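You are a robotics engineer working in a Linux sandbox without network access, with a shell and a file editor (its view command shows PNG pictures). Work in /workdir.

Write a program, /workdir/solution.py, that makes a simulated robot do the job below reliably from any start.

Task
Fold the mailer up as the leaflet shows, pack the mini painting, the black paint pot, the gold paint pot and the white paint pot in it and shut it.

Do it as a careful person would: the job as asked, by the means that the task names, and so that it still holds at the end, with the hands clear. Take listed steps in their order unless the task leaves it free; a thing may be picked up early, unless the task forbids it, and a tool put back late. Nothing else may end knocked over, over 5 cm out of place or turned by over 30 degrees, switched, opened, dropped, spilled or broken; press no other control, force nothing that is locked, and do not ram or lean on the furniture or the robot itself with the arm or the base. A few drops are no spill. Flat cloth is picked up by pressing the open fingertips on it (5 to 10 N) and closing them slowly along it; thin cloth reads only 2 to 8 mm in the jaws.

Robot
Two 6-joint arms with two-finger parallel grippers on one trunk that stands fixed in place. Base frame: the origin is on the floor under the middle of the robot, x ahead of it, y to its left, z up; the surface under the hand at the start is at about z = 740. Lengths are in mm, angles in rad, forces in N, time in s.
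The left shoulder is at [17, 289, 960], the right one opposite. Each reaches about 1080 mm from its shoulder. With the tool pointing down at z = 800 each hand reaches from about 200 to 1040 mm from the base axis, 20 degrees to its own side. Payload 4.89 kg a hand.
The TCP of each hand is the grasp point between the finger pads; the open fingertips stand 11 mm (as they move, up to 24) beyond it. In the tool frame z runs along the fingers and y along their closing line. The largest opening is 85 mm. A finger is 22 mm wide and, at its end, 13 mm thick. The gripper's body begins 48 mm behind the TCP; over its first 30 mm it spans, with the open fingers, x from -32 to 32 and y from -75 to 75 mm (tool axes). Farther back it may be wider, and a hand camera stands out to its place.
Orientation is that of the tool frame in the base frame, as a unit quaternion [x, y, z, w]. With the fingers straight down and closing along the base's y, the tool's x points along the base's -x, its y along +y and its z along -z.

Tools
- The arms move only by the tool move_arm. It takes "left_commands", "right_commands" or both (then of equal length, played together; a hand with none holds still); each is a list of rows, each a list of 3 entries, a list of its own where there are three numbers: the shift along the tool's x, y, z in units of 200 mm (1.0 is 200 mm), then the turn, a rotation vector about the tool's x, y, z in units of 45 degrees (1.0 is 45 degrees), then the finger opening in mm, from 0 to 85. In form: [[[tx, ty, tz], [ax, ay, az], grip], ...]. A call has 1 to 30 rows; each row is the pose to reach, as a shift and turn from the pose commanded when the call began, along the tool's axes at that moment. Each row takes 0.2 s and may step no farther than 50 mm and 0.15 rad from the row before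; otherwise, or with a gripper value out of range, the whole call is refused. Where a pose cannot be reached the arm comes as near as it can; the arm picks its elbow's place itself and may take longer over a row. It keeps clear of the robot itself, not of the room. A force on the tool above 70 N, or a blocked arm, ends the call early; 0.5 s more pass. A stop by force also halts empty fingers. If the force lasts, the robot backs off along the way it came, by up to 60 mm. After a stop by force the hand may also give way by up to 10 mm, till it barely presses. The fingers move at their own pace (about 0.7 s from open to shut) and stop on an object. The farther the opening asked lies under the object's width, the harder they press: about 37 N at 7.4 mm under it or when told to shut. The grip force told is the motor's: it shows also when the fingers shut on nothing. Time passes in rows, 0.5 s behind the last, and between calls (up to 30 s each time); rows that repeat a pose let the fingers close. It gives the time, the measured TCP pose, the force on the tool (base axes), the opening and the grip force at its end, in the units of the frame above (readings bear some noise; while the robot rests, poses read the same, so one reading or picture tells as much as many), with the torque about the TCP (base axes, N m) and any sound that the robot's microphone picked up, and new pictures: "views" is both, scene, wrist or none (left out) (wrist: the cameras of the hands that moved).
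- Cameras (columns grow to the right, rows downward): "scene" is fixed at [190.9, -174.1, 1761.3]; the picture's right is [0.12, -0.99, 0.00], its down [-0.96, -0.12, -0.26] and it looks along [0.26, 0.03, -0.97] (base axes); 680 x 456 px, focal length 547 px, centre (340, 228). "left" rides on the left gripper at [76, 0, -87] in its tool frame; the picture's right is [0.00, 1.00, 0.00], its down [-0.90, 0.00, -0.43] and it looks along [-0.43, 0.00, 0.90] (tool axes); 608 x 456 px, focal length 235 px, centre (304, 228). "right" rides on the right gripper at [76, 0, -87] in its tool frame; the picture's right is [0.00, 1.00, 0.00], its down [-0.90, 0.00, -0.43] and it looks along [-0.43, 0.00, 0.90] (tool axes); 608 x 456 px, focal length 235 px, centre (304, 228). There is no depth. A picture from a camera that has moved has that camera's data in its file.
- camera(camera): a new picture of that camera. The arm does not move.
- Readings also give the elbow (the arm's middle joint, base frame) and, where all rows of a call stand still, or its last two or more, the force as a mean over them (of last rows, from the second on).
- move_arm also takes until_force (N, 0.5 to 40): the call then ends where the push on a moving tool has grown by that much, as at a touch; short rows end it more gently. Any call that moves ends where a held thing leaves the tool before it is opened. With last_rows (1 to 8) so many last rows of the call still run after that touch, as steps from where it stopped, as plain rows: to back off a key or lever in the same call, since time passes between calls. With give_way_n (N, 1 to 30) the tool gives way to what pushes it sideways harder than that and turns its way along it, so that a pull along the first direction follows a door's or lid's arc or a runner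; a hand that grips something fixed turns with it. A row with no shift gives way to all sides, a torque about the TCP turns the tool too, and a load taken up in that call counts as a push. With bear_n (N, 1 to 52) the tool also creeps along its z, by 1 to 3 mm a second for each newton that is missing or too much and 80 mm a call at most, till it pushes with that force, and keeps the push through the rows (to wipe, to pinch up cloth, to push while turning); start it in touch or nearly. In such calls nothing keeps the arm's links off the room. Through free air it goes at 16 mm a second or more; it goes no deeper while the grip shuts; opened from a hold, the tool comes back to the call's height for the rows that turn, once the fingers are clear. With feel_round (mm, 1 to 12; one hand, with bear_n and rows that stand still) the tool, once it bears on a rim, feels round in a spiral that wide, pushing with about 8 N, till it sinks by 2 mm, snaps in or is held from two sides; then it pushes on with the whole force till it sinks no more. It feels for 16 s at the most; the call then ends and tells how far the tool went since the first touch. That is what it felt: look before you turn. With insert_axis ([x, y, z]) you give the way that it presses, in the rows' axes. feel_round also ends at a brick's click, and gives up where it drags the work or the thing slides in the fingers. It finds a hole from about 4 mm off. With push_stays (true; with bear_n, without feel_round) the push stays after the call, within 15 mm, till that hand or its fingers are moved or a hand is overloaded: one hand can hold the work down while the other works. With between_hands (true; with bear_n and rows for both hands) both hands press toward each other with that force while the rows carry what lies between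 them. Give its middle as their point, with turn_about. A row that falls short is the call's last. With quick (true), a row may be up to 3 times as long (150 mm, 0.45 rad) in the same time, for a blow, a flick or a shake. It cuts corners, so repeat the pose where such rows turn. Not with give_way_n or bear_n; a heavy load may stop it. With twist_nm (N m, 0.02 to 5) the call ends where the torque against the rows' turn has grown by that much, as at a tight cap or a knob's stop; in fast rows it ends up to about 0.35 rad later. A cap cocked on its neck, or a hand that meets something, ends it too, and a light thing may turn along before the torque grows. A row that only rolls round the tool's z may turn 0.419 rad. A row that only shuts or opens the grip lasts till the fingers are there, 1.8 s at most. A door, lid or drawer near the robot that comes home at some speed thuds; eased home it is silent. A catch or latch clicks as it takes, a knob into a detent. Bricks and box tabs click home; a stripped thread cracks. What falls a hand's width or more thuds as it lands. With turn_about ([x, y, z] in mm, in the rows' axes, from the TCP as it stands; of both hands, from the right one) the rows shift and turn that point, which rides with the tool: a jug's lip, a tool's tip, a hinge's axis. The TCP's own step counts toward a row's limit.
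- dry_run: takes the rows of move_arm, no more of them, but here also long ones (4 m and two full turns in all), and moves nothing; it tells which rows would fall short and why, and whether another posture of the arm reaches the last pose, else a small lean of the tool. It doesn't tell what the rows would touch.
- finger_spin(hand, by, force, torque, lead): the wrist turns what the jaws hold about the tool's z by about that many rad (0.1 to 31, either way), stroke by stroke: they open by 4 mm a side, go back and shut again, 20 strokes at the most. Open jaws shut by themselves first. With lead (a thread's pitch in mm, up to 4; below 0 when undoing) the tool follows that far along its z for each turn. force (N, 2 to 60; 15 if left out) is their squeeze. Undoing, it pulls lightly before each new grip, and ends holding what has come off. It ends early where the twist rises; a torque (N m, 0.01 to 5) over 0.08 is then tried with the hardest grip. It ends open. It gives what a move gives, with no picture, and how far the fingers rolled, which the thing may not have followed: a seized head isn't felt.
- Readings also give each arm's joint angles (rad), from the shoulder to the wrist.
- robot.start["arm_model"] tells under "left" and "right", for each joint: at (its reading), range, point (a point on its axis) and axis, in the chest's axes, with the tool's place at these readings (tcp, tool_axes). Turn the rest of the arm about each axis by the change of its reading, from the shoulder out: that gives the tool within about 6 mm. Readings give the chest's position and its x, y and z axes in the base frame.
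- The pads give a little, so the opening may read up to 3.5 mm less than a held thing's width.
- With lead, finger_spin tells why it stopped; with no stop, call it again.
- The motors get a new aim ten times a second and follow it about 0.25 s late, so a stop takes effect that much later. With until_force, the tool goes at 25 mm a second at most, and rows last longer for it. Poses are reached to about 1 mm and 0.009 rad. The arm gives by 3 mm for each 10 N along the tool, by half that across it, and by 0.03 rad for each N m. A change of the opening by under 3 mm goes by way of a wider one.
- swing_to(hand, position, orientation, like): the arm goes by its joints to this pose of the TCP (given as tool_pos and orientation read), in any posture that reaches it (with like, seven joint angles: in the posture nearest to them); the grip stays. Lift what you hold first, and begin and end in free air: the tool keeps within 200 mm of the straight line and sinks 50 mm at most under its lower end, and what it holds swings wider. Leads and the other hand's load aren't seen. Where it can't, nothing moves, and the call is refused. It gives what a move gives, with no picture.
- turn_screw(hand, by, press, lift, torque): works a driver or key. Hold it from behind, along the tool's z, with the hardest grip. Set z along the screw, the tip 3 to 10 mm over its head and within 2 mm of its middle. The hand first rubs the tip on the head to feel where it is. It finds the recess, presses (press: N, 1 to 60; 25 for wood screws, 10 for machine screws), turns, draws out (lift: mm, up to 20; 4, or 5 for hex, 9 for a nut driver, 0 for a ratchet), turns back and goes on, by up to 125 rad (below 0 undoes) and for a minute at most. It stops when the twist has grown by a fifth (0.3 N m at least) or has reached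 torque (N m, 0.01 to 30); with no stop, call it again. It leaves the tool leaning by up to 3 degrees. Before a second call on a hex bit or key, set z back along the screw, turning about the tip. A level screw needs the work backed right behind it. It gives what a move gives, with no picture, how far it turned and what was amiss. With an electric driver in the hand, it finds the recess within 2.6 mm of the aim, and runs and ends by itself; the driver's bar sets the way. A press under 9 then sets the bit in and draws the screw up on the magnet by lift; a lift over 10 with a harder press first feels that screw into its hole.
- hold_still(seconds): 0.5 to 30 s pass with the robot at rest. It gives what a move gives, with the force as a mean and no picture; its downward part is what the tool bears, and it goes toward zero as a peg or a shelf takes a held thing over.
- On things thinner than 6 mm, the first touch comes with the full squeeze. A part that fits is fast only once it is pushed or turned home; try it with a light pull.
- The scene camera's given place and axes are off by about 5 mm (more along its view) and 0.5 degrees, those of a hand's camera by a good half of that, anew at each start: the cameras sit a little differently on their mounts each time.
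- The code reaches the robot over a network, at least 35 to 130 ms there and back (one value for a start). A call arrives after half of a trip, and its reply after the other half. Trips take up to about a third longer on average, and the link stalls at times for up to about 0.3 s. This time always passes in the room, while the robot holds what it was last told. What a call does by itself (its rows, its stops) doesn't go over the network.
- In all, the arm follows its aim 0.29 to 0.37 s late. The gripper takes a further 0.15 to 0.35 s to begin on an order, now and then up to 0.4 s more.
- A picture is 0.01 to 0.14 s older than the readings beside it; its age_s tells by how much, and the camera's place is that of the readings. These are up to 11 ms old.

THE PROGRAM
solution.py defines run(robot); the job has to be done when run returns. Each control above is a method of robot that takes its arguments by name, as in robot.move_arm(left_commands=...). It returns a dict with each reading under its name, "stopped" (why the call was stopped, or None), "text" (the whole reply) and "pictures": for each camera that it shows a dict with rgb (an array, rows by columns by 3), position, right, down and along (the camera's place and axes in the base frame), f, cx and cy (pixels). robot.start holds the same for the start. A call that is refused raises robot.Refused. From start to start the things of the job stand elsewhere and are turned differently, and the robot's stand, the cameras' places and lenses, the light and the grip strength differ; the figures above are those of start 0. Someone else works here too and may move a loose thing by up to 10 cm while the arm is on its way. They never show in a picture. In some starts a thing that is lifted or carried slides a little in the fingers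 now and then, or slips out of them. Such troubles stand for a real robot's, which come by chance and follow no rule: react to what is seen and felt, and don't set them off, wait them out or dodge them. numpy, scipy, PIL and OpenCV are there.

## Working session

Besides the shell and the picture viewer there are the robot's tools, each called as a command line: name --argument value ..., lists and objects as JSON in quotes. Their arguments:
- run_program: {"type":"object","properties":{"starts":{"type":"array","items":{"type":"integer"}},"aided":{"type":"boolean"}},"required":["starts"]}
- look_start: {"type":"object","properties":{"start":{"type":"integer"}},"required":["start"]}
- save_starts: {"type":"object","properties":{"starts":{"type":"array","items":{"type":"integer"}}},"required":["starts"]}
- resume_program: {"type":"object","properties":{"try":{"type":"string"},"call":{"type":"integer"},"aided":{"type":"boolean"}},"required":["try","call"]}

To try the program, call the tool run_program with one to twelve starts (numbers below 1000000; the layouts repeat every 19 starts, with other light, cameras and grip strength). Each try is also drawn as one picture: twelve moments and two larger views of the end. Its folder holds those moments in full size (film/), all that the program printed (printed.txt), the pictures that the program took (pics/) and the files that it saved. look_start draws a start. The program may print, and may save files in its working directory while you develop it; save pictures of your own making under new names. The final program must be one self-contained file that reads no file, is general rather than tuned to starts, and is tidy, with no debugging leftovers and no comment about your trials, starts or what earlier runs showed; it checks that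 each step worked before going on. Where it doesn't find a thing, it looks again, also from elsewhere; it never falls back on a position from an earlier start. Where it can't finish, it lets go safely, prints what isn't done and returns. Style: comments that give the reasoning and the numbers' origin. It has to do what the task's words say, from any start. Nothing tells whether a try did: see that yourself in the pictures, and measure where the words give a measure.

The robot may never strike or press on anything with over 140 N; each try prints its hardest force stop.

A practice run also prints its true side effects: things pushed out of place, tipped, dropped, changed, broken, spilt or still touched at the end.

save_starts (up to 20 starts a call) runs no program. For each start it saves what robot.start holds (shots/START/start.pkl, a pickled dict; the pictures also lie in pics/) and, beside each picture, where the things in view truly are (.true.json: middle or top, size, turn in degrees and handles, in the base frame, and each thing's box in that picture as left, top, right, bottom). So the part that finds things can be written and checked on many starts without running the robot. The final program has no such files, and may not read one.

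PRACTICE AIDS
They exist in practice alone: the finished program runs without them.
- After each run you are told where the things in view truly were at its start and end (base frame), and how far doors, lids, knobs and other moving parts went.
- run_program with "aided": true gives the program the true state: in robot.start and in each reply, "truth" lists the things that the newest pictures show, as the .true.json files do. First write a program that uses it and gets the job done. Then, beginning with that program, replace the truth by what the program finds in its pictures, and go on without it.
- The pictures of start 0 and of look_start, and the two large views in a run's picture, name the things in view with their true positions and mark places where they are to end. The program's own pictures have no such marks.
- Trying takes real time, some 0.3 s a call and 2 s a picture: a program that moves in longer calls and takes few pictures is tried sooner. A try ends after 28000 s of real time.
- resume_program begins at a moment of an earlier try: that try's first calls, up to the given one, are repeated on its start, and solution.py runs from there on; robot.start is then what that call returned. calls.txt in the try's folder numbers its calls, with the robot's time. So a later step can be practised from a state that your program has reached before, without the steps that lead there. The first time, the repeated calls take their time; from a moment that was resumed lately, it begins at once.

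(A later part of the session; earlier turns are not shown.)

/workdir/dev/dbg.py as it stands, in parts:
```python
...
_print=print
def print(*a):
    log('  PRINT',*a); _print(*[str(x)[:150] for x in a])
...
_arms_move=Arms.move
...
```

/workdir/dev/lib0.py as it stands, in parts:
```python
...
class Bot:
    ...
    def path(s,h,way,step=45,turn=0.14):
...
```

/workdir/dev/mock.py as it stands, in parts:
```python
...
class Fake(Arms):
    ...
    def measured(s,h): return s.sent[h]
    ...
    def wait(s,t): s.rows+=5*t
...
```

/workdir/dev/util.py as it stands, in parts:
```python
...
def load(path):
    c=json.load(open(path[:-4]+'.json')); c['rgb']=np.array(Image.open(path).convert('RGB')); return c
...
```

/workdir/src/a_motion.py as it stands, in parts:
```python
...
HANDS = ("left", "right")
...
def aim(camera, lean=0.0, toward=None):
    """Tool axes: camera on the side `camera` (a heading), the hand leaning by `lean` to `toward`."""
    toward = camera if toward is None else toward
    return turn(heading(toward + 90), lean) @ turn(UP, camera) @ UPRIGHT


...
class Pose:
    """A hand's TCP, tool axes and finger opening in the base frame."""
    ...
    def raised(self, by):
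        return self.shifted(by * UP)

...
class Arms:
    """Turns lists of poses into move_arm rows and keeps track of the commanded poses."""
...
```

```bash
cd /workdir && cat dev/dbg.py dev/vt.py dev/kin.py; cat last.sh mk.sh; ls runs | tail -12
```

```text
# ---- development helpers
import os, json, time, sys, pickle
np.set_printoptions(precision=1, suppress=True, linewidth=200)
_log=open('log.txt','w')
def log(*a,**k):
    _log.write(' '.join(str(x) for x in a)+'\n'); _log.flush()
_print=print
def print(*a):
    log('  PRINT',*a); _print(*[str(x)[:150] for x in a])
SHORT={'front wall':'F','back wall':'B','lid':'Lid','tuck flap':'T','left front ear':'lfe','right front ear':'rfe','left back ear':'lbe','right back ear':'rbe','left outer wall':'lo','left wall top':'lt','left inner wall':'li','right outer wall':'ro','right wall top':'rt','right inner wall':'ri','left lid wing':'lw','right lid wing':'rw'}
KEY={'front wall':'front','back wall':'back','lid':'lid','tuck flap':'flap'}
for _s,_n in ((1,'right'),(-1,'left')):
    for _a,_b in (('front ear','front ear'),('back ear','back ear'),('outer wall','outer'),('wall top','top'),('inner wall','inner'),('lid wing','wing')): KEY[_n+' '+_a]=(_b,_s)
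START=int(os.getcwd().split('start')[-1]) if 'start' in os.getcwd() else -1
class Spy:
    def __init__(s,r):
        s.r=r; s.start=r.start; s.Refused=r.Refused; s.n=0; s.T={t['name']:t for t in r.start.get('truth',[])}; s.clock=r.start['clock']; s.job=None; s.last={}; s.shots=0; s.seen={}
    def __getattr__(s,k):
        f=getattr(s.r,k)
        def g(*a,**kw):
            rep=f(*a,**kw); s.n+=1; s.clock=rep.get('clock',s.clock)
            if 'truth' in rep: s.T={t['name']:t for t in rep['truth']}; s.seen.update(s.T)
            if rep.get('stopped'): log('   STOP',s.n,rep['stopped'][:100])
            for l in rep.get('text','').splitlines():
                if 'sound' in l or 'heard' in l or 'click' in l: log('   SOUND',s.n,l)
            return rep
        return g
def true_frame(T):
    m=T['mailer']; yaws=[m['yaw']]
    for k,d in (('front wall',180),('back wall',0),('left outer wall',90),('right outer wall',-90),('lid',0),('tuck flap',0)):
        if 'mailer '+k in T:
            a=T['mailer '+k]['axis']; yaws.append(m['yaw']+wrap(np.degrees(np.arctan2(a[1],a[0]))-d-m['yaw'])); break
    return Frame([m['centre'][0],m['centre'][1],740.],np.mean(yaws))
def changed(spy):
    """true angles and place that changed since they were last logged"""
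    T=spy.T; now={v:T['mailer '+k]['now'] for k,v in SHORT.items() if 'mailer '+k in T}; out=[]
        if abs(v-spy.last.get(k,0))>1.6: out.append(f"{k}={v:.0f}"); spy.last[k]=v
    for n,t in T.items():
        if n=='mailer' or 'paint' in n:
            p=np.array([*t['centre'],t['yaw'],t['tilt']])
            if np.abs(p-spy.last.get(n,1e3)).max()>1.1:
                spy.last[n]=p; q=p[:3] if n=='mailer' or spy.job.box is None else (true_frame(T) if 'mailer' in T else spy.job.box).local(p[:3])
                out.append(f"{n[:4]}@{q.round().astype(int)}{t['yaw']:.0f}t{t['tilt']}")
    return ' '.join(out)
def caller():
    f=sys._getframe(2)
    while f.f_code.co_name in ('go','move','bring','fly','grip','_move','<dictcomp>','<genexpr>','<listcomp>','see','_see'): f=f.f_back
    return f"{f.f_code.co_name}:{f.f_lineno}"
_arms_move=Arms.move
def _move(self,ways,*a,**k):
    try: return _arms_move(self,ways,*a,**k)
    finally:
        spy=self.robot; X=spy.job.box or Frame([0,0,740],0); s=f"{spy.clock:.0f}s #{spy.n} {caller()} {changed(spy)}"
        for h in HANDS:
            F=X.axes.T@self.force(h); p=self.measured(h)
            if h in ways: s+=f" | {h[0]}{X.local(p.tip).round().astype(int)} g{self.gap(h):.1f}"+(f" F{F.round().astype(int)}" if np.abs(F).max()>1.6 else '')
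        log(s)
Arms.move=_move
_settle0=Arms.settle
def _settle(self,h):
    a=self.sent[h]; _settle0(self,h)
    if self.sent[h] is not a: log('   RESYNC',h,self.sent[h].at-a.at,round(Rotation.from_matrix(self.sent[h].axes@a.axes.T).magnitude(),3))
Arms.settle=_settle
_views0=Handling.views
def _views(self,*cams):
    spy=self.robot; spy.seen={}; V=_views0(self,*cams); spy.T=dict(spy.seen); spy.shots+=1; pics={}
    for v in V:
        p=dict(v.picture); p['png']=cv2.imencode('.png',np.asarray(p.pop('rgb'))[...,::-1])[1]; pics[v.camera]=p
    f=sys._getframe(1)
    pickle.dump(dict(tag=f.f_code.co_name+'<'+f.f_back.f_code.co_name,pics=pics,truth=spy.T,folds=dict(self.folds),box=self.box and (self.box.origin,self.box.yaw),mounts=dict(self.mounts),
                     hands={h:(self.arms.measured(h).at,self.arms.measured(h).axes,self.arms.gap(h)) for h in HANDS}),open(f'shot{spy.shots:03d}.pkl','wb'))
    return V
Handling.views=_views
FALLBACK=True
_fit0=Handling.fit; _shares=[]
def _fit(*a,**k):
    r=_fit0(*a,**k); _shares.append(round(float(r[1]),2)); return r
Handling.fit=staticmethod(_fit)
def compare(self,tag,ok,unsure=()):
    spy=self.robot; T=spy.T; s=f"  SEE {spy.shots} {tag} {ok} {_shares}"; _shares.clear()
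    s+=' '+' '.join(f"{SHORT[k]}~{self.folds[v]:.0f}" for k,v in KEY.items() if v in unsure)
    if 'mailer' in T:
        X=true_frame(T); s+=f" err{(self.box.origin-X.origin)[:2]} {wrap(self.box.yaw-X.yaw):.1f}"; d,a=self.box.offset(X); bad=d>4.5 or a>2.5
        if bad and FALLBACK and ok: self.box=X
        for k,v in KEY.items():
            if 'mailer '+k in T:
                t=T['mailer '+k]['now']; e=abs(t-self.folds[v])
                if e>(5 if v in unsure else 9): s+=f" {SHORT[k]}:{self.folds[v]:.0f}/{t:.0f}"
                if e>8 and v in unsure:
                    bad=True
                    if FALLBACK: self.folds[v]=t
        if bad: s+=' WRONG'
    else: s+=f" at{self.box.origin[:2]} {self.box.yaw:.1f}"
    log(s,changed(spy))
_see0=Handling.see
def _see(self,views,unsure=(),*a,**k):
    ok=_see0(self,views,unsure,*a,**k); compare(self,caller()+'<'+sys._getframe(2).f_code.co_name,ok,unsure); return ok
Handling.see=_see
_in0=Handling.in_place
def _in(self):
    ok=_in0(self); compare(self,'glance<'+sys._getframe(2).f_code.co_name,ok); return ok
Handling.in_place=_in
_cal0=Handling.calibrate
def _cal(self):
    log('  EDGE',self.edge,_shares); _cal0(self); compare(self,f"calibrated {[m.round(2).tolist() for m in self.mounts.values()]}",True)
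Handling.calibrate=_cal
_spot0=Packing.spot
def _spot(self,good,views,near,far):
    f=_spot0(self,good,views,near,far); spy=self.robot; s=f"  SPOT {spy.shots} {good.name[:4]} {sys._getframe(1).f_code.co_name} "
    s+='none' if f is None else f"{self.box.local(f.origin)}"+('' if good.round else f" {wrap(f.yaw-self.box.yaw,180):.0f}")
    if good.name in spy.T and f is not None:
        t=spy.T[good.name]; e=f.origin-[*t['centre'][:2],t['foot_top_z'][0]]; s+=f" err{e}"+('' if good.round else f" {wrap(f.yaw-t['yaw'],180):.0f}")
        if np.abs(e).max()>(16 if far>200 else 4.5): s+=' WRONG'
    log(s,changed(spy)); return f
Packing.spot=_spot
_init0=Shutting.__init__
def _init(self,robot):
    spy=Spy(robot); spy.job=self; _init0(self,spy)
Shutting.__init__=_init
"""offline vision tests"""
import sys,time; sys.path.insert(0,'/workdir/dev')
from sh import *
for f in sorted(glob.glob('/workdir/src/*.py')): exec(compile(open(f).read(),f,'exec'))
np.set_printoptions(precision=1, suppress=True, linewidth=200)
_d=open('/workdir/dev/dbg.py').read(); exec(_d[_d.index('SHORT='):_d.index('START=')]); exec(_d[_d.index('def true_frame'):_d.index('def changed')])
NAME={v:SHORT[k] for k,v in KEY.items()}
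def views_of(d,mounts,cams=('left','right')): return [View(c,d['pics'][c],mounts.get(c,np.zeros(6)),[Pose(*d['hands'][h]) for h in HANDS]) for c in cams if c in d['pics']]
def true_state(d):
    T=d['truth']; X=true_frame(T) if 'mailer' in T else Frame(*d['box']); f=dict(d['folds'])
    for k,v in KEY.items():
        if 'mailer '+k in T: f[v]=T['mailer '+k]['now']
    return np.r_[X.origin[:2],X.yaw,[f.get(c,0) for c in CREASES]]
def believed(d): return np.r_[d['box'][0][:2],d['box'][1],[d['folds'].get(c,0) for c in CREASES]]
def draw(view,state,zoom=3,pad=15,size=None):
    shows,faces,normals,px,off,cl=view.edges(state,1.5)
    p=px[shows] if shows.any() else np.array([[300,200]]); lo=np.maximum(p.min(0)-pad,0).astype(int); hi=np.minimum(p.max(0)+pad,view.level.shape[::-1]).astype(int)
    if size: zoom=size/max(hi-lo)
    im=cv2.resize(view.rgb[lo[1]:hi[1],lo[0]:hi[0]].astype(np.uint8),None,fx=zoom,fy=zoom,interpolation=cv2.INTER_CUBIC)
    for q,c in zip(px[shows],cl[shows]): cv2.circle(im,tuple(np.rint(((q-lo+0.5)*zoom-0.5)*16).astype(int)),20,(0,255,0) if c>0.5 else (255,0,0),-1,cv2.LINE_AA,4)
    return im
def diff(s,t,lim=4):
    e=s-t; return f"d{e[:3]} "+' '.join(f"{NAME[c]}:{s[3+i]:.0f}/{t[3+i]:.0f}" for i,c in enumerate(CREASES) if abs(e[3+i])>lim)
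import numpy as np
from scipy.spatial.transform import Rotation as Rot
def rod(a,t):
    K=np.array([[0,-a[2],a[1]],[a[2],0,-a[0]],[-a[1],a[0],0]]); return np.eye(3)+np.sin(t)*K+(1-np.cos(t))*K@K
class Arm:
    def __init__(s,start,h):
        m=start['arm_model'][h]; s.idx=[0,1,3,4,5,6]
        s.at=np.array(m['at'])[s.idx]; s.rng=np.array(m['range'])[s.idx]
        s.pt=np.array(m['point'])[s.idx]+[0,0,960]; s.ax=np.array(m['axis'])[s.idx]; s.ax/=np.linalg.norm(s.ax,axis=1)[:,None]
        s.tcp=np.array(m['tcp'])+[0,0,960]; s.R=np.array(m['tool_axes']).T
    def fk(s,q):
        R=np.eye(3); t=np.zeros(3); P=[];A=[]
        for i in range(6):
            P.append(R@s.pt[i]+t); A.append(R@s.ax[i])
            r=rod(s.ax[i],q[i]-s.at[i]); t=t+R@(s.pt[i]-r@s.pt[i]); R=R@r
        return R@s.tcp+t,R@s.R,np.array(P),np.array(A)
    def ik(s,p,R,q0,n=30):
        q=np.array(q0,float)
        for _ in range(n):
            p1,R1,P,A=s.fk(q); e=np.r_[p-p1,300*Rot.from_matrix(R@R1.T).as_rotvec()]
            if np.abs(e).max()<0.05: break
            J=np.r_[np.cross(A,p1-P).T,300*A.T]
            d=J.T@np.linalg.solve(J@J.T+25*np.eye(6),e); q+=d*min(1,0.3/np.abs(d).max())
        return q,np.linalg.norm(e)
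#!/bin/bash
d=$(ls -d /workdir/runs/* | tail -1); echo $d $(date +%T); cut -c1-220 $d/log.txt | tail -${1:-60}
#!/bin/bash
cd /workdir; cat src/*.py dev/dbg.py dev/$1.py > solution.py; python3 -m py_compile solution.py; date +%T
040_start46
040_start49
040_start53
040_start54
041_start57
041_start58
041_start61
041_start62
041_start63
041_start65
041_start68
041_start72
```

```bash
cd /workdir && for d in runs/041_*; do echo "== $d"; grep -E "WRONG|RESYNC|EDGE|PRINT|SOUND|STOP" $d/log.txt | cut -c1-200; done
```

```text
== runs/041_start57
  SPOT 1 blac spot_all [-17.7 396.5   6. ] err[461.5 252.    0. ] WRONG 
  EDGE 355.156431025395 [0.89, 0.67, 0.87, 0.87]
   RESYNC left [-1.  -1.4  3.4] 0.005
   RESYNC left [ 1.1  0.9 -3.8] 0.005
   RESYNC right [-0.9 -3.5 -0.4] 0.005
   RESYNC right [2.3 4.5 6.8] 0.005
   RESYNC right [-3.8  0.  -5.9] 0.001
   RESYNC left [ 2.1 -0.9  1.5] 0.004
   RESYNC left [-2.8  1.  -0.8] 0.005
   RESYNC left [ 1.  -0.7 -4.9] 0.007
   RESYNC right [0.5 0.5 3.5] 0.005
   RESYNC right [ 3.4  1.9 -2.7] 0.006
   RESYNC right [-3.3 -2.9 -2.5] 0.004
   RESYNC right [-0.4  0.1  3. ] 0.003
   RESYNC left [0.3 2.4 3.3] 0.006
   RESYNC left [-1.3  2.9 -1.7] 0.005
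   RESYNC right [ 1.2  2.1 -1. ] 0.008
   RESYNC left [ 2.7 -2.7  2. ] 0.007
   RESYNC left [-1.  -2.9 -1.8] 0.003
   RESYNC left [0.2 3.1 1.8] 0.004
   RESYNC right [ 0.  -3.4  0.9] 0.005
   STOP 178 stopped in row 2 (right hand): the held thing left the tool; the commanded pose is now the measured 
   RESYNC left [ 2.2 -1.   5. ] 0.004
   SOUND 189 heard: click, click
   RESYNC right [ 0.6 -1.5  2.5] 0.002
   RESYNC left [-2.1  1.1  1.4] 0.009
   RESYNC right [-1.4  3.9 -0.2] 0.003
   RESYNC right [-0.1 -2.6 -3.9] 0.004
   RESYNC right [2.9 1.1 2.4] 0.007
   RESYNC right [-3.3 -0.5  0.3] 0.011
   RESYNC right [-1.2 -1.8  1.5] 0.003
  PRINT Setback: right hand out of reach, approached as far as the arm can: row 11 (row 11: joint 3 at its end (1 is at the shoulder); short by 12.0 mm and 0.0 rad)
  PRINT The right hand cannot back off: right hand out of reach, approached as far as the arm can: row 2 (row 2: joint 3 at its end (1 is at the shoulder); short by 22.0 mm and 0.0 rad)
  PRINT The right hand cannot back off: right hand out of reach, approached as far as the arm can: row 1 (row 1: joint 3 at its end (1 is at the shoulder); short by 10.0 mm and 0.0 rad)
  PRINT Not done: right hand out of reach, approached as far as the arm can: row 1 (row 1: joint 3 at its end (1 is at the shoulder); short by 21.0 mm and 0.0 rad).
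== runs/041_start58
  EDGE 300.49418117377695 [0.93, 0.7, 0.92, 0.84]
   SOUND 164 heard: click
   STOP 176 stopped in row 2 (right hand): the held thing left the tool; the commanded pose is now the measured 
   SOUND 178 heard: click
  PRINT Setback: the mini painting is not in the mailer
  PRINT Setback: the mini painting is not to be seen
   RESYNC left [-1.2 -0.3  2.5] 0.007
   RESYNC right [ 1.9 -0.5  1.7] 0.004
  PRINT Setback: the mini painting is not to be seen
  PRINT Not done: the mini painting is not packed.
== runs/041_start61
  EDGE 307.44072793814667 [0.77, 0.59, 0.69, 0.75]
   RESYNC right [-2.  -1.6 -0.2] 0.003
   RESYNC left [ 0.7 -2.7  1.1] 0.004
   STOP 153 stopped in row 2 (left hand): the held thing left the tool; the commanded pose is now the measured o
   SOUND 153 heard: click
   RESYNC right [ 2.3  2.3 -0.9] 0.01
   RESYNC right [-0.9 -1.3  2.3] 0.004
   RESYNC right [ 3.6  1.4 -1.1] 0.005
   RESYNC right [-3.2 -2.6  0.3] 0.003
   SOUND 187 heard: click
   RESYNC right [ 2.5  0.5 -1.4] 0.005
   RESYNC right [-1.5  2.2  1.6] 0.006
   RESYNC right [ 0.4 -2.5  0.6] 0.007
  PRINT Setback: the mini painting is not in the mailer
   RESYNC right [-3.8 -0.1 -1.2] 0.004
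   RESYNC right [ 5.2  0.1 -0.4] 0.009
  PRINT Setback: the mini painting does not stay in its place
   RESYNC right [ 2.3 -1.2 -0.2] 0.007
   RESYNC right [-3.5  0.5  0.8] 0.002
   RESYNC right [3.9 2.6 2.8] 0.01
   RESYNC right [-2.3 -0.7 -1.8] 0.006
   RESYNC right [ 1.2 -2.1 -2.1] 0.01
  PRINT Setback: the mini painting does not stay in its place
  PRINT Not done: the mini painting is not packed.
== runs/041_start62
  EDGE 482.6580350568971 [0.67, 0.51, 0.6, 0.66]
   RESYNC right [ 1.4  2.6 -0.5] 0.003
   RESYNC left [ 1.7  2.5 -0.2] 0.002
   RESYNC right [-1.8 -1.9  2.5] 0.003
  PRINT Setback: right hand out of reach, approached as far as the arm can: row 9 (row 9: joint 3 at its end (1 is at the shoulder); short by 6.0 mm and 0.017 rad)
   RESYNC right [-1.1 -2.1 -2.3] 0.005
  PRINT Setback: right hand out of reach, approached as far as the arm can: row 8 (row 8: joint 3 at its end (1 is at the shoulder); short by 12.0 mm and 0.035 rad)
   RESYNC right [-1.4 -2.   2.6] 0.006
  PRINT Setback: right hand out of reach, approached as far as the arm can: row 9 (row 9: joint 3 at its end (1 is at the shoulder); short by 6.0 mm and 0.017 rad)
   RESYNC left [-2.9 -3.3 -0.5] 0.002
  PRINT Not done: the tuck flap does not bend.
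== runs/041_start63
  EDGE 301.7171496666085 [0.66, 0.47, 0.68, 0.57]
   RESYNC left [ 1.6 -1.1 -2.6] 0.005
   RESYNC left [-2.1  1.1  2.5] 0.003
   RESYNC left [-0.4 -4.4  0.5] 0.006
   RESYNC right [-3.5 -3.   0.5] 0.003
   RESYNC left [ 0.3  4.4 -0.6] 0.005
   RESYNC right [ 4.2 -0.7 -0.9] 0.006
   RESYNC right [-2.8  0.1  3.1] 0.005
   RESYNC left [-2.9  2.1  1.6] 0.004
   RESYNC right [ 2.6  1.3 -2.1] 0.003
   RESYNC left [ 2.5  0.4 -1. ] 0.006
   RESYNC right [-0.7  0.7  3.4] 0.003
   RESYNC right [-0.9  1.1 -2.8] 0.005
   RESYNC left [ 0.8 -3.5 -0.6] 0.008
   RESYNC right [-1.1  3.1 -1. ] 0.005
   RESYNC right [ 0.8 -3.2  0.5] 0.005
   RESYNC left [0.9 2.4 1.4] 0.006
  PRINT Setback: left hand out of reach, approached as far as the arm can: row 18 (row 18: the arm would meet the other arm; short by 3.0 mm and 0.0 rad)
   RESYNC left [ 2.6 -2.6 -4.9] 0.005
   RESYNC right [ 0.1  1.8 -2. ] 0.005
   RESYNC right [-4.  -0.9  1.6] 0.004
   RESYNC left [-5.  -3.5  0.4] 0.006
   RESYNC left [ 3.4  0.5 -1.4] 0.009
   RESYNC right [ 4.6 -1.1 -0.2] 0.005
   RESYNC right [-2.2 -0.5 -2.8] 0.004
   RESYNC right [ 2.5 -1.4  4.3] 0.006
   RESYNC right [-1.1  1.7 -2.1] 0.006
   RESYNC left [-2.1  2.3  0.2] 0.009
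   RESYNC left [0.8 0.4 2.7] 0.006
   RESYNC left [ 1.  -2.5 -5.2] 0.005
   RESYNC left [-1.1  1.4  2. ] 0.002
   RESYNC left [3.3 1.7 0.5] 0.003
   RESYNC right [-0.2 -4.  -0.2] 0.006
   RESYNC right [-1.2  2.7  2.9] 0.01
   RESYNC right [ 0.7  0.3 -3.2] 0.006
   RESYNC left [-2.3 -2.9  1.3] 0.0
   SOUND 200 heard: click, click
   RESYNC left [-0.8 -0.6 -2.4] 0.003
   RESYNC left [-3.5  1.5  2.4] 0.006
   RESYNC right [-3.5  3.8  1.7] 0.005
   RESYNC right [ 0.4 -6.4 -2.7] 0.002
   RESYNC right [1.1 2.  1.4] 0.004
  PRINT Setback: the mini painting is not in the mailer
   RESYNC left [1.8 2.2 0.4] 0.003
   RESYNC left [ 2.2 -1.7  1.1] 0.009
   RESYNC right [-2.6  3.3 -0.9] 0.006
  SPOT 32 mini look_in [-50.5  -0.    2.8] 1 err[16.8 40.5 -0.2] -90 WRONG 
   RESYNC right [ 2.7 -4.8 -3.3] 0.003
   RESYNC right [0.5 3.  2.3] 0.005
   RESYNC right [-1.3  0.7  2.2] 0.006
  SPOT 38 mini look_in [-50.5  -1.    2.8] 1 err[15.8 40.7 -0.2] -90 WRONG 
   RESYNC right [ 2.5  2.4 -1.2] 0.003
   RESYNC right [-0.4 -3.6 -0.9] 0.006
   RESYNC right [-2.9 -1.2  1. ] 0.005
   RESYNC right [ 1.   0.3 -2.4] 0.004
   RESYNC right [ 4.  -2.3 -0.3] 0.01
  PRINT Setback: the mini painting does not stay in its place
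   RESYNC right [-1.6  2.4  2.3] 0.008
   RESYNC right [ 1.3 -1.6 -1.7] 0.003
  SPOT 49 mini look_in [-48.   -0.9   2.8] 1 err[16.8 37.5 -0.2] -89 WRONG 
   RESYNC right [-1.1  0.4  3.5] 0.001
   RESYNC right [ 0.7  2.2 -3.7] 0.004
   RESYNC right [-2.  -1.6 -1.5] 0.008
   RESYNC right [ 1.   3.8 -0.3] 0.007
   RESYNC right [-0.9 -0.5  2.3] 0.005
  SPOT 56 mini look_in [-50.5  -0.5   2.8] 0 err[17.3 39.8 -0.2] -90 WRONG 
  PRINT Setback: the mini painting does not stay in its place
  PRINT The right hand cannot back off: right hand out of reach, approached as far as the arm can: row 2 (row 2: joint 3 at its end (1 is at the shoulder); short by 21.0 mm and 0.0 rad)
  PRINT Not done: right hand out of reach, approached as far as the arm can: row 1 (row 1: joint 3 at its end (1 is at the shoulder); short by 13.0 mm and 0.0 rad).
== runs/041_start65
  EDGE 303.7664488664014 [0.84, 0.57, 0.81, 0.72]
   RESYNC right [ 1.6 -0.8  2.2] 0.003
   RESYNC right [-3.2  0.4 -2.8] 0.003
   RESYNC right [ 2.6 -2.4  0.5] 0.002
   RESYNC right [-1.4  2.3  0.2] 0.004
   STOP 154 stopped in row 2 (left hand): the held thing left the tool; the commanded pose is now the measured o
   SOUND 154 heard: click
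   RESYNC right [-1.8 -3.4  0.2] 0.008
   STOP 178 stopped in row 2 (right hand): the held thing left the tool; the commanded pose is now the measured 
   SOUND 179 heard: click
  PRINT Setback: the mini painting is not in the mailer
  PRINT Setback: the mini painting is not to be seen
   RESYNC right [-1.6 -0.7  2. ] 0.006
   RESYNC right [ 2.4  0.7 -0.1] 0.002
   RESYNC right [-1.2 -1.3 -2.7] 0.005
   RESYNC right [0.1 2.7 3. ] 0.006
   RESYNC right [ 1.7 -2.2 -2.1] 0.007
  PRINT Setback: the mini painting is not to be seen
   RESYNC left [-0.9  2.9  0.3] 0.007
  PRINT Not done: the mini painting is not packed.
== runs/041_start68
  EDGE 602.7267516795391 [0.98, 0.66, 0.98, 0.98]
   STOP 154 stopped in row 2 (left hand): the held thing left the tool; the commanded pose is now the measured o
   SOUND 157 heard: click
   RESYNC right [-0.4 -2.2 -1.1] 0.008
   STOP 179 stopped in row 2 (right hand): the held thing left the tool; the commanded pose is now the measured 
   SOUND 190 heard: click
  PRINT Setback: the mini painting is not in the mailer
  PRINT Setback: the mini painting does not stay in its place
  PRINT Setback: the mini painting does not stay in its place
  PRINT Not done: the mini painting is not packed.
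== runs/041_start72
  EDGE 353.2680189979652 [0.81, 0.68, 0.75, 0.77]
   RESYNC right [ 0.   3.  -0.3] 0.003
   RESYNC right [-0.4 -3.7  0.4] 0.002
   RESYNC right [-1.4 -0.3  2.6] 0.004
   RESYNC right [ 1.1 -0.1 -2.5] 0.005
   RESYNC left [ 1.1 -1.6  1.7] 0.001
   RESYNC left [-0.9  2.2 -1.6] 0.006
   RESYNC left [-2.9 -1.6  0.7] 0.009
   SOUND 155 heard: click
   RESYNC right [-1.3  0.5 -2.2] 0.003
   RESYNC right [1.7 0.2 1.8] 0.001
   RESYNC left [ 2.7  1.  -1.2] 0.004
   SOUND 187 heard: click
   RESYNC right [-0.2 -1.8 -2.3] 0.005
   RESYNC right [1.7 2.7 2.7] 0.009
   RESYNC right [-2.4  0.   0.7] 0.008
   RESYNC right [ 0.8  0.3 -2.4] 0.005
   RESYNC right [ 2.9 -0.3  4.4] 0.01
  SPOT 32 blac look_in [-18.   27.5   2.8] err[-4.6 -0.8 -0.2] WRONG 
   RESYNC right [ 2.4 -0.6 -0.8] 0.008
   RESYNC right [-2.9  0.7  1.5] 0.005
   RESYNC right [ 3.   0.5 -1.7] 0.002
   RESYNC right [ 0.6 -3.   1.7] 0.003
   RESYNC right [-3.8  3.7 -1.6] 0.011
   STOP 285 stopped in row 7 (right hand): the force on the tool changed by as much as was asked; the commanded 
   RESYNC left [-0.7 -2.5  0. ] 0.005
   RESYNC left [0.4 3.  0.7] 0.003
   RESYNC right [-2.4  0.3  0.8] 0.014
  SEE 44 look:683<repeat True [0.81] rw~51 err[-1.6  0.1] -0.1 T:24/41 rw:51/93 WRONG 
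   STOP 354 stopped in row 2 (left hand): the held thing left the tool; the commanded pose is now the measured o
   RESYNC right [ 1.8 -2.1 11.7] 0.017
  SEE 48 look:683<repeat True [0.92] Lid~86 err[-1.4 -0.1] -0.2 Lid:86/78 WRONG 
   RESYNC left [ 1.9 -0.5 -1.7] 0.003
   STOP 369 stopped in row 6 (left hand): the force on the tool changed by as much as was asked; the commanded p
   STOP 379 stopped in row 6 (left hand): the force on the tool changed by as much as was asked; the commanded p
   RESYNC left [-0.5 -0.2 -2.7] 0.005
   STOP 389 stopped in row 6 (left hand): the force on the tool changed by as much as was asked; the commanded p
   RESYNC left [ 0.1  2.5 -0.5] 0.004
  PRINT Not done: the lid does not stay shut.
```

```bash
cd /workdir && cut -c1-200 runs/041_start72/log.txt | awk '/pack|hunt|SPOT/{f=1} f' | tail -150 | grep -v "^[0-9]*s #[0-9]* look:" | head -150
```

```text
511s #242 nudge:1184  | r[20 28 38] g0.0
513s #243 nudge:1185  | r[19 27 11] g0.0
515s #244 nudge:1187 blac@[-39  31  15]-89t0 | r[-7 28 12] g0.0
517s #245 nudge:1188  | r[ 10 -25  85] g0.0
519s #246 look_in:1107  | r[ 10 -44 131] g84.7
  SEE 33 look_in:1109<pack True [0.86]  err[-0.6  0.2] -0.1 T:79/49 
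  SPOT 33 blac look_in [-38.4  30.1   2.8] err[-1.6 -0.3 -0.2] 
522s #249 pack:1211  | r[200 -45 129] g84.7
524s #250 pack:1196  | l[-221  -40  222] g85.2
526s #251 hunt:1090  | r[405  32 175] g84.7
   RESYNC right [ 2.4 -0.6 -0.8] 0.008
  SPOT 34 gold hunt [403.3  46.9   6. ] err[-2.5  0.   0. ] 
529s #253 pick:1135  | r[403  43  76] g58.0
   RESYNC right [-2.9  0.7  1.5] 0.005
  SPOT 35 gold pick [403.3  45.4   6. ] err[-4.  0.  0.] 
531s #255 pick:1141  | r[403  46  41] g58.0
532s #256 pick:1142  | r[404  48  18] g58.0
535s #257 pick:1144  | r[404  49  15] g39.2
538s #258 put_in:1153 gold@[188  -9  53]-82t11 | r[188  -9  50] g39.2
  SEE 36 put_in:1154<pack True [0.82]  err[-1.1  0.1] -0.2 
541s #261 put_in:1156 gold@[20  1 83]-82t11 | r[20  2 81] g39.2
542s #262 put_in:1157 gold@[20 25 43]-82t11 | r[20 27 40] g39.2
544s #263 put_in:1158 gold@[20 26 17]-82t0 | r[20 27 14] g39.2
546s #264 put_in:1162 gold@[20 30 16]-82t0 | r[21 30 13] g39.2
547s #265 put_in:1163  | r[21 30 14] g43.2
549s #266 put_in:1164  | r[20 31 42] g43.2
550s #267 put_in:1165  | r[ 10 -23  83] g43.2
552s #268 look_in:1107  | r[ 10 -42 128] g85.4
   RESYNC right [ 3.   0.5 -1.7] 0.002
  SEE 37 look_in:1109<pack True [0.86]  err[-0.7  0.2] -0.2 T:79/49 
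  SPOT 37 gold look_in [20.6 27.   2.8] err[-3.7 -0.3 -0.2] 
556s #271 pack:1211  | r[201 -45 129] g85.4
558s #272 pack:1196  | l[-220  -40  222] g85.2
560s #273 hunt:1090  | r[386 114 178] g85.4
   RESYNC right [ 0.6 -3.   1.7] 0.003
  SPOT 38 whit hunt [393.4 125.9   6. ] err[-2.  0.  0.] 
563s #275 pick:1135  | r[390 122  77] g58.5
   RESYNC right [-3.8  3.7 -1.6] 0.011
  SPOT 39 whit pick [393.4 125.9   6. ] err[-2.  0.  0.] 
564s #277 pick:1141  | r[395 128  46] g58.5
566s #278 pick:1142  | r[395 129  23] g58.5
568s #279 pick:1144 whit@[396 126  18]-73t0 | r[395 129  20] g39.2
572s #280 put_in:1153 whit@[190 -10  50]-73t11 | r[191  -7  53] g39.2
  SEE 40 put_in:1154<pack True [0.85]  err[-1.  -0.1] -0.2 
574s #283 put_in:1156 whit@[ 29 -22  81]-73t11 | r[ 29 -19  83] g39.2
576s #284 put_in:1157 whit@[ 28 -22  41]-73t11 | r[ 28 -19  43] g39.2
   STOP 285 stopped in row 7 (right hand): the force on the tool changed by as much as was asked; the commanded 
578s #285 put_in:1158 mail@[496 331 741]-89t0 mini@[-40 -14  11]-1t0 blac@[-38  31  15]-88t0 gold@[22 30 15]-80t0 whit@[ 27 -23  17]-73t2 | r[ 29 -20  19] g39.2
580s #286 put_in:1162 whit@[ 26 -24  17]-73t1 | r[ 27 -22  20] g39.2
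581s #287 put_in:1163 mini@[-43 -14  11]-2t0 whit@[ 25 -24  15]-75t0 | r[ 27 -22  20] g44.2
583s #288 put_in:1164  | r[ 27 -22  46] g44.2
584s #289 put_in:1165  | r[ 10 -25  85] g44.2
586s #290 look_in:1107  | r[ 10 -45 129] g85.1
  SEE 41 look_in:1109<pack True [0.85]  err[-1.4  1. ] -0.4 T:81/49 
  SPOT 41 whit look_in [ 24.7 -25.8   2.8] err[-2.9  1.  -0.2] 
590s #293 pack:1211  | r[200 -44 131] g85.1
   RESYNC left [-0.7 -2.5  0. ] 0.005
  SEE 42 look:683<pack_all True [0.8]  err[-1.2  0.1] 0.1 T:79/49 
597s #297 arrive:697  | l[-192  -97  112] g26.1 | r[189  35 113] g46.4
  SEE 43 glance<fold_wing True [0.78]  err[-1.2  0.1] 0.1 
599s #300 arrive:699  | l[-193  -98   94] g26.1 | r[189  35 113] g46.4
601s #301 fold_wing:1250  | l[ -2 -51  72] g26.1
603s #302 fold_wing:1251  | l[  8 -51  35] g26.1
604s #303 fold_wing:1252  | l[  8 -51  35] g2.8
606s #304 fold_wing:1255  | r[114 113 114] g46.4
609s #305 fold_wing:1256 F=91 B=91 rw=83 mail@[496 330 743]-89t1 blac@[-39  30  17]-88t1 gold@[21 30 17]-80t1 | r[ 90  46 114] g46.0 F[2 0 0]
611s #306 fold_wing:1257 T=41 rw=125 blac@[-38  29  15]-88t0 gold@[22 30 15]-79t0 | r[ 66  43 113] g46.6 F[ 2 -1 -1]
613s #307 fold_wing:1258 Lid=-3 rw=158 | r[ 48  47 114] g18.1
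621s #309 fold_wing:1260  | r[188  34 113] g46.1
623s #310 fold_wing:1261 mail@[496 330 741]-89t0 | l[  8 -51  35] g23.9
625s #311 fold_wing:1262 rw=93 | l[-195  -98   94] g26.1
   RESYNC left [0.4 3.  0.7] 0.003
   RESYNC right [-2.4  0.3  0.8] 0.014
  SEE 44 look:683<repeat True [0.81] rw~51 err[-1.6  0.1] -0.1 T:24/41 rw:51/93 WRONG 
635s #315 arrive:697  | l[-190   35  112] g46.0 | r[193 -96 110] g25.8
  SEE 45 glance<fold_wing True [0.82]  err[-1.6  0.1] -0.1 
637s #318 arrive:699  | l[-190   34  112] g46.0 | r[192 -96  93] g25.8
639s #319 fold_wing:1250  | r[  1 -52  73] g25.8
640s #320 fold_wing:1251  | r[-10 -51  35] g25.8
642s #321 fold_wing:1252  | r[-10 -51  35] g2.9
644s #322 fold_wing:1255  | l[-114  114  111] g46.0
647s #323 fold_wing:1256 lw=86 mail@[495 330 743]-89t1 mini@[-42 -14  13]-3t1 blac@[-39  30  17]-89t1 gold@[21 30 17]-80t1 | l[-89  45 112] g45.9 F[-2  2  0]
649s #324 fold_wing:1257 Lid=1 lw=123 blac@[-39  30  15]-89t0 gold@[21 30 15]-80t0 | l[-67  42 112] g46.5 F[-2  0 -1]
651s #325 fold_wing:1258 Lid=-3 lw=157 | l[-49  47 112] g18.6
659s #327 fold_wing:1260  | l[-189   33  111] g46.6
660s #328 fold_wing:1261 mail@[495 330 741]-89t0 mini@[-42 -14  11]-3t0 | r[-10 -51  35] g23.9
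663s #329 fold_wing:1262 lw=92 | r[190 -95  92] g26.0
  SEE 46 look:683<repeat True [0.97] lw~91 err[-1.3 -0.5] 0.0 
672s #333 arrive:697  | r[155 -11 130] g50.5
  SEE 47 glance<shut True [0.94]  err[-1.3 -0.5] 0.0 
674s #336 arrive:699  | r[156 -12  76] g50.5
676s #337 shut:1268  | r[ 97 -11  73] g50.5
678s #338 press:707  | r[ 96 -11  55] g51.1 F[ 1 -1  8]
679s #339 press:714 ro=90 | r[ 95 -11  54] g52.9 F[ 5 -1 20]
680s #340 press:714  | r[ 95 -11  54] g53.5 F[ 4 -1 24]
683s #341 shut:1270 blac@[-39  30  15]-88t0 | l[-10  25 153] g85.0
686s #342 shut:1271 Lid=52 | l[ -9 -53 125] g85.0 F[2 1 2]
688s #343 shut:1272 gold@[22 30 15]-80t0 | l[ -9 -40 117] g56.5 F[0 0 2]
689s #344 shut:1274  | l[ -9 -38 111] g56.5 F[1 0 2]
691s #345 shut:1274 T=49 | l[-10 -36 106] g56.5
692s #346 shut:1274 T=62 | l[ -9 -33  99] g56.8 F[-1 -1  2]
694s #347 shut:1274 T=77 | l[ -9 -27  93] g56.8
695s #348 shut:1274 Lid=53 T=92 | l[ -9 -20  87] g57.3 F[-3 -3  3]
696s #349 shut:1274 T=104 | l[ -9 -13  84] g57.9 F[ 0 -4  3]
698s #350 shut:1274 T=113 | l[-9 -8 82] g58.8 F[-2 -3  6]
699s #351 shut:1276 Lid=57 | l[ -9 -10  77] g58.2 F[ 0 -1  3]
700s #352 shut:1276 Lid=60 T=110 | l[ -9 -12  74] g59.0 F[1 1 3]
702s #353 shut:1276 Lid=64 T=106 | l[ -9 -14  71] g59.6 F[-1  4  5]
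   STOP 354 stopped in row 2 (left hand): the held thing left the tool; the commanded pose is now the measured o
704s #355 shut:1276 Lid=73 T=102 mini@[-43 -14  11]-3t0 | l[ -9 -17  67] g57.8 F[ 4 -2  7]
705s #356 shut:1276 Lid=78 T=100 | l[-10 -19  65] g58.5 F[2 0 8]
707s #357 shut:1277  | l[-11 -30  69] g85.4 F[ 0  4 11]
709s #358 shut:1278  | l[-11 -27  67] g86.8 F[ 1  8 16]
710s #359 shut:1279  | l[-10 -31  74] g85.2
712s #360 shut:1280  | l[ -9 -34 153] g85.2
713s #361 shut:1281  | r[ 96 -10 109] g50.3
   RESYNC right [ 1.8 -2.1 11.7] 0.017
  SEE 48 look:683<repeat True [0.92] Lid~86 err[-1.4 -0.1] -0.2 Lid:86/78 WRONG 
722s #365 arrive:697  | l[  1 -24  98] g0.0
   RESYNC left [ 1.9 -0.5 -1.7] 0.003
  SEE 49 glance<press_home True [0.96]  err[-1.4 -0.1] -0.2 T:91/100 
723s #368 arrive:699  | l[ -1 -27  81] g0.0
   STOP 369 stopped in row 6 (left hand): the force on the tool changed by as much as was asked; the commanded p
725s #369 press_home:1287  | l[ -1 -27  73] g0.0 F[0 0 3]
730s #371 press_home:1289  | l[ -1 -26  84] g0.0
  SEE 50 look:683<repeat True [0.96] Lid~79 err[-1.6 -0.3] -0.3 
739s #375 arrive:697  | l[  2 -26 101] g0.0
  SEE 51 glance<press_home True [0.96]  err[-1.6 -0.3] -0.3 
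741s #378 arrive:699  | l[  0 -26  81] g0.0
   STOP 379 stopped in row 6 (left hand): the force on the tool changed by as much as was asked; the commanded p
742s #379 press_home:1287  | l[  0 -26  73] g0.0 F[0 1 2]
748s #381 press_home:1289  | l[ -1 -26  83] g0.0
   RESYNC left [-0.5 -0.2 -2.7] 0.005
  SEE 52 look:683<repeat True [0.96] Lid~79 err[-2.2 -0.2] -0.4 
756s #385 arrive:697  | l[ -1 -28 101] g0.3
  SEE 53 glance<press_home True [0.96]  err[-2.2 -0.2] -0.4 
758s #388 arrive:699  | l[ -1 -29  80] g0.3
   STOP 389 stopped in row 6 (left hand): the force on the tool changed by as much as was asked; the commanded p
760s #389 press_home:1287  | l[ -1 -27  73] g0.3 F[1 0 3]
765s #391 press_home:1289  | l[ -2 -27  84] g0.3
   RESYNC left [ 0.1  2.5 -0.5] 0.004
  SEE 54 look:683<repeat True [0.96] Lid~79 err[-1.6 -0.3] -0.2 
  PRINT Not done: the lid does not stay shut.
```

```bash
cd /workdir && cat dev/sh.py && cat > tmp/t1.py <<'E'
import sys; sys.path.insert(0,'/workdir/dev')
from vt import *
for run in ('041_start57','041_start63','041_start68','041_start72'):
    print(run); out=[]
    for f in sorted(glob.glob(f'/workdir/runs/{run}/shot*.pkl'))[:30]:
        d=pickle.load(open(f,'rb'))
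        for h in HANDS:
            if h in d['pics']:
                at,ax,g=d['hands'][h]; p=np.array(d['pics'][h]['position']); out.append(ax.T@(p-at))
    out=np.array(out); m=np.median(out,0); print(m, np.sort(np.linalg.norm(out-m,axis=1))[::-3].round(1))
E
python3 tmp/t1.py; sed -n 1,40p runs/041_start57/log.txt | cut -c1-180; head -c 1500 runs/041_start57/calls.txt
```

```text
import pickle,glob,cv2,numpy as np,sys
def shot(path):
    d=pickle.load(open(path,'rb'))
    for p in d['pics'].values(): p['rgb']=cv2.imdecode(p['png'],1)[...,::-1].copy()
    return d
def sheet(ims,cols,path,scale=1):
    ims=[cv2.resize(i,None,fx=scale,fy=scale,interpolation=cv2.INTER_AREA) for i in ims]; h=max(i.shape[0] for i in ims); w=max(i.shape[1] for i in ims)
    out=np.zeros((h*((len(ims)+cols-1)//cols),w*cols,3),np.uint8)
    for k,i in enumerate(ims): out[k//cols*h:k//cols*h+i.shape[0],k%cols*w:k%cols*w+i.shape[1]]=i
    cv2.imwrite(path,out[...,::-1])
041_start57
[ 76.   -0.5 -86.9] [1.9 1.7 1.6 1.5 1.4 1.3 1.2 1.2 1.1 1.  1.  1.  1.  0.9 0.9 0.8 0.7 0.6 0.4]
041_start63
[ 76.9  -0.2 -87.1] [2.1 1.9 1.8 1.7 1.6 1.5 1.5 1.5 1.4 1.3 1.3 1.1 1.1 1.  1.  0.9 0.9 0.8 0.6 0.5]
041_start68
[ 76.4   0.3 -87. ] [1.6 1.4 1.3 1.3 1.2 1.2 1.1 1.1 1.  1.  1.  0.9 0.8 0.8 0.7 0.7 0.7 0.6 0.5 0.3]
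041_start72
[ 76.7  -0.4 -86.9] [1.4 1.3 1.3 1.2 1.2 1.1 1.1 1.  0.9 0.8 0.8 0.7 0.7 0.7 0.7 0.7 0.6 0.4 0.4]
4s #1 survey:756 mail@[519 117 741]-112t0 mini@[ 540 -307  754]-49t0 blac@[ 434 -268  758]-61t0 gold@[ 496 -221  758]-52t0 whit@[ 558 -174  758]-43t0 | l[521 340 287] g85.1 | r[ 52
  SPOT 1 mini spot_all [384.9 176.    6. ] 62 err[0.5 0.  0. ] -1 
  SPOT 1 blac spot_all [-17.7 396.5   6. ] err[461.5 252.    0. ] WRONG 
  SPOT 1 gold spot_all [321.6 105.7   6. ] err[ 3. -1.  0.] 
  SPOT 1 whit spot_all [259.6 144.4   6. ] err[ 0. -5.  0.] 
  EDGE 355.156431025395 [0.89, 0.67, 0.87, 0.87]
39s #5 calibrate:779  | l[-123  -94  224] g85.1 | r[153  20 220] g85.1
   RESYNC left [-1.  -1.4  3.4] 0.005
46s #8 calibrate:779  | l[-125  -93  217] g85.1 | r[153  19 221] g85.1
   RESYNC left [ 1.1  0.9 -3.8] 0.005
50s #11 calibrate:779  | l[-125  -93  221] g85.1 | r[154  19 221] g85.1
  SEE 4 calibrate:781<_cal True [0.89, 0.67, 0.87, 0.87, 0.87]  err[-0.2 -0.9] 0.7 
  SEE 4 calibrated [[0.14, 2.84, 0.82, -0.03, -0.02, -0.11], [1.1, -2.23, -0.06, -0.1, -0.1, 0.13], [0.0, 0.0, 0.0, 0.0, 0.0, 0.0]] True []  err[-0.8 -2.1] 0.1 
56s #14 arrive:697  | l[-22  26 101] g0.2 | r[  27 -124  101] g0.0
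  SEE 5 glance<raise_front True [0.99]  err[-0.8 -2.1] 0.1 
58s #17 arrive:699  | l[-22  25  23] g0.2 | r[  27 -125   15] g0.0
60s #18 press:707  | l[-22  25   8] g0.2 F[ 5 -6 30]
61s #19 press:714  | l[-22  25   8] g0.2 F[-1  1 39]
62s #20 press:714  | l[-22  25   8] g0.2 F[ 0  4 40]
64s #21 lift_edge:876  | r[  29 -125    0] g0.0 F[0 1 3]
66s #22 lift_edge:878  | r[  28 -117    0] g0.0 F[  1 -19   3]
68s #23 lift_edge:884 F=41 | r[  29 -102   36] g0.0 F[  1 -16   8]
70s #24 lift_edge:885 F=17 | r[  28 -120    4] g0.0
75s #25 raise_front:894 F=139 lfe=-10 rfe=-10 | r[ 28 -30  29] g0.0 F[  1 -11  14]
86s #27 raise_front:896 F=83 lfe=-0 rfe=-0 | r[ 28 -88  90] g0.0
88s #28 raise_front:897  | l[-80  24 122] g0.2
91s #29 look:682  | l[-115  -89  221] g85.3 | r[145  15 220] g85.1
  SEE 6 look:683<repeat True [0.98] F~83 err[-0.4 -1.4] -0.1 
95s #32 steady:819  | r[238  47 221] g85.1
98s #33 arrive:697  | l[-110  -82  103] g36.2
  SEE 7 glance<steady True [0.97]  err[-0.4 -1.4] -0.1 
100s #36 arrive:699  | l[-110  -82  103] g36.2
101s #37 steady:824  | l[-54 -61  75] g36.2
103s #38 steady:825  | l[-54 -56  24] g36.2
104s #39 steady:826  | l[-54 -55  22] g2.5
106s #40 carry:834  | r[326  81 221] g85.1
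   RESYNC right [-0.9 -3.5 -0.4] 0.005
112s #41 carry:837 mail@[547 280 743]0t1 | l[-95 -62  25] g2.5
114s #42 let_go:721  | l[-56 -55  26] g30.2
115s #43 let_go:722  | l[-57 -63  84] g30.2
1 3.8 s move_arm
2 3.9 s camera
3 4.1 s camera
4 4.2 s camera
5 39.4 s move_arm
6 39.5 s camera
7 39.6 s camera
8 45.5 s move_arm
9 45.6 s camera
10 45.8 s camera
11 50.4 s move_arm
12 50.5 s camera
13 50.7 s camera
14 55.6 s move_arm
15 55.8 s camera
16 55.9 s camera
17 57.6 s move_arm
18 59.5 s move_arm
19 60.9 s move_arm
20 62.2 s move_arm
21 63.7 s move_arm
22 65.6 s move_arm
23 68.2 s move_arm
24 69.7 s move_arm
25 75.2 s move_arm
26 83.8 s hold_still
27 86.2 s move_arm
28 87.7 s move_arm
29 91.2 s move_arm
30 91.4 s camera
31 91.5 s camera
32 94.8 s move_arm
33 98.1 s move_arm
34 98.2 s camera
35 98.4 s camera
36 99.8 s move_arm
37 101.1 s move_arm
38 102.7 s move_arm
39 104.2 s move_arm
40 106.1 s move_arm
41 112.3 s move_arm
42 113.8 s move_arm
43 115.1 s move_arm
44 118.5 s move_arm
45 118.6 s camera
46 118.7 s camera
47 122.0 s move_arm
48 122.1 s camera
49 122.3 s camera
50 124.1 s move_arm
51 126.0 s move_arm
52 127.5 s move_arm
53 128.9 s move_arm
54 130.2 s move_arm
55 132.6 s move_arm
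56 134.5 s move_arm
57 135.8 s move_arm
58 138.3 s move_arm
59 139.7 s move_arm
60 144.0 s move_arm
61 145.3 s move_arm
62 147.0 s move_arm
63 150.8 s move_arm
64 150.9 s camera
65 151.1 s camera
66 155.4 s move_arm
67 155.5 s camera
68 155.7 s camera
69 157.2 s move_arm
70 158.9 s move_arm
71 160.2 s move_arm
72 161.6 s move_arm
73 163.7 s move_arm
74 167.2 s move_arm
75 169.6 s move_arm
76 172.5 s move_arm
77 176.8 s move_arm
78 185.4 s hold_still
79 188.0 s move_arm
80 189.7 s 
```

```bash
cd /workdir && cp -r src old/src3 && cat > dev/e7.py <<'E'

def run(robot):
    a=Arms(robot)
    P=[Pose([520,340,1040],aim(110),85),Pose([480,270,985],aim(90),85),Pose([480,270,985],aim(240),85),Pose([600,200,850],aim(130),85),Pose([480,300,985],aim(130),85),Pose([580,300,785],aim(180,30),85)]
    Q=[Pose([520,-240,1040],aim(250),85),Pose([480,-30,985],aim(120),85),Pose([480,-30,985],aim(270),85),Pose([600,-100,900],aim(230),85),Pose([480,-30,985],aim(230),85),Pose([480,30,985],aim(130),85)]
    P[-1]=P[-1].raised(100)
    for p,q in zip(P,Q):
        _arms_move(a,{'left':[p],'right':[q]},rest=2)
        s=''
        for k in range(5):
            s+=f" {a.measured('left').at-p.at}{a.measured('right').at-q.at}"
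            a.wait(0.5)
        _print(s.replace('  ',' '))
E
./mk.sh e7
```

```text
14:45:33
```

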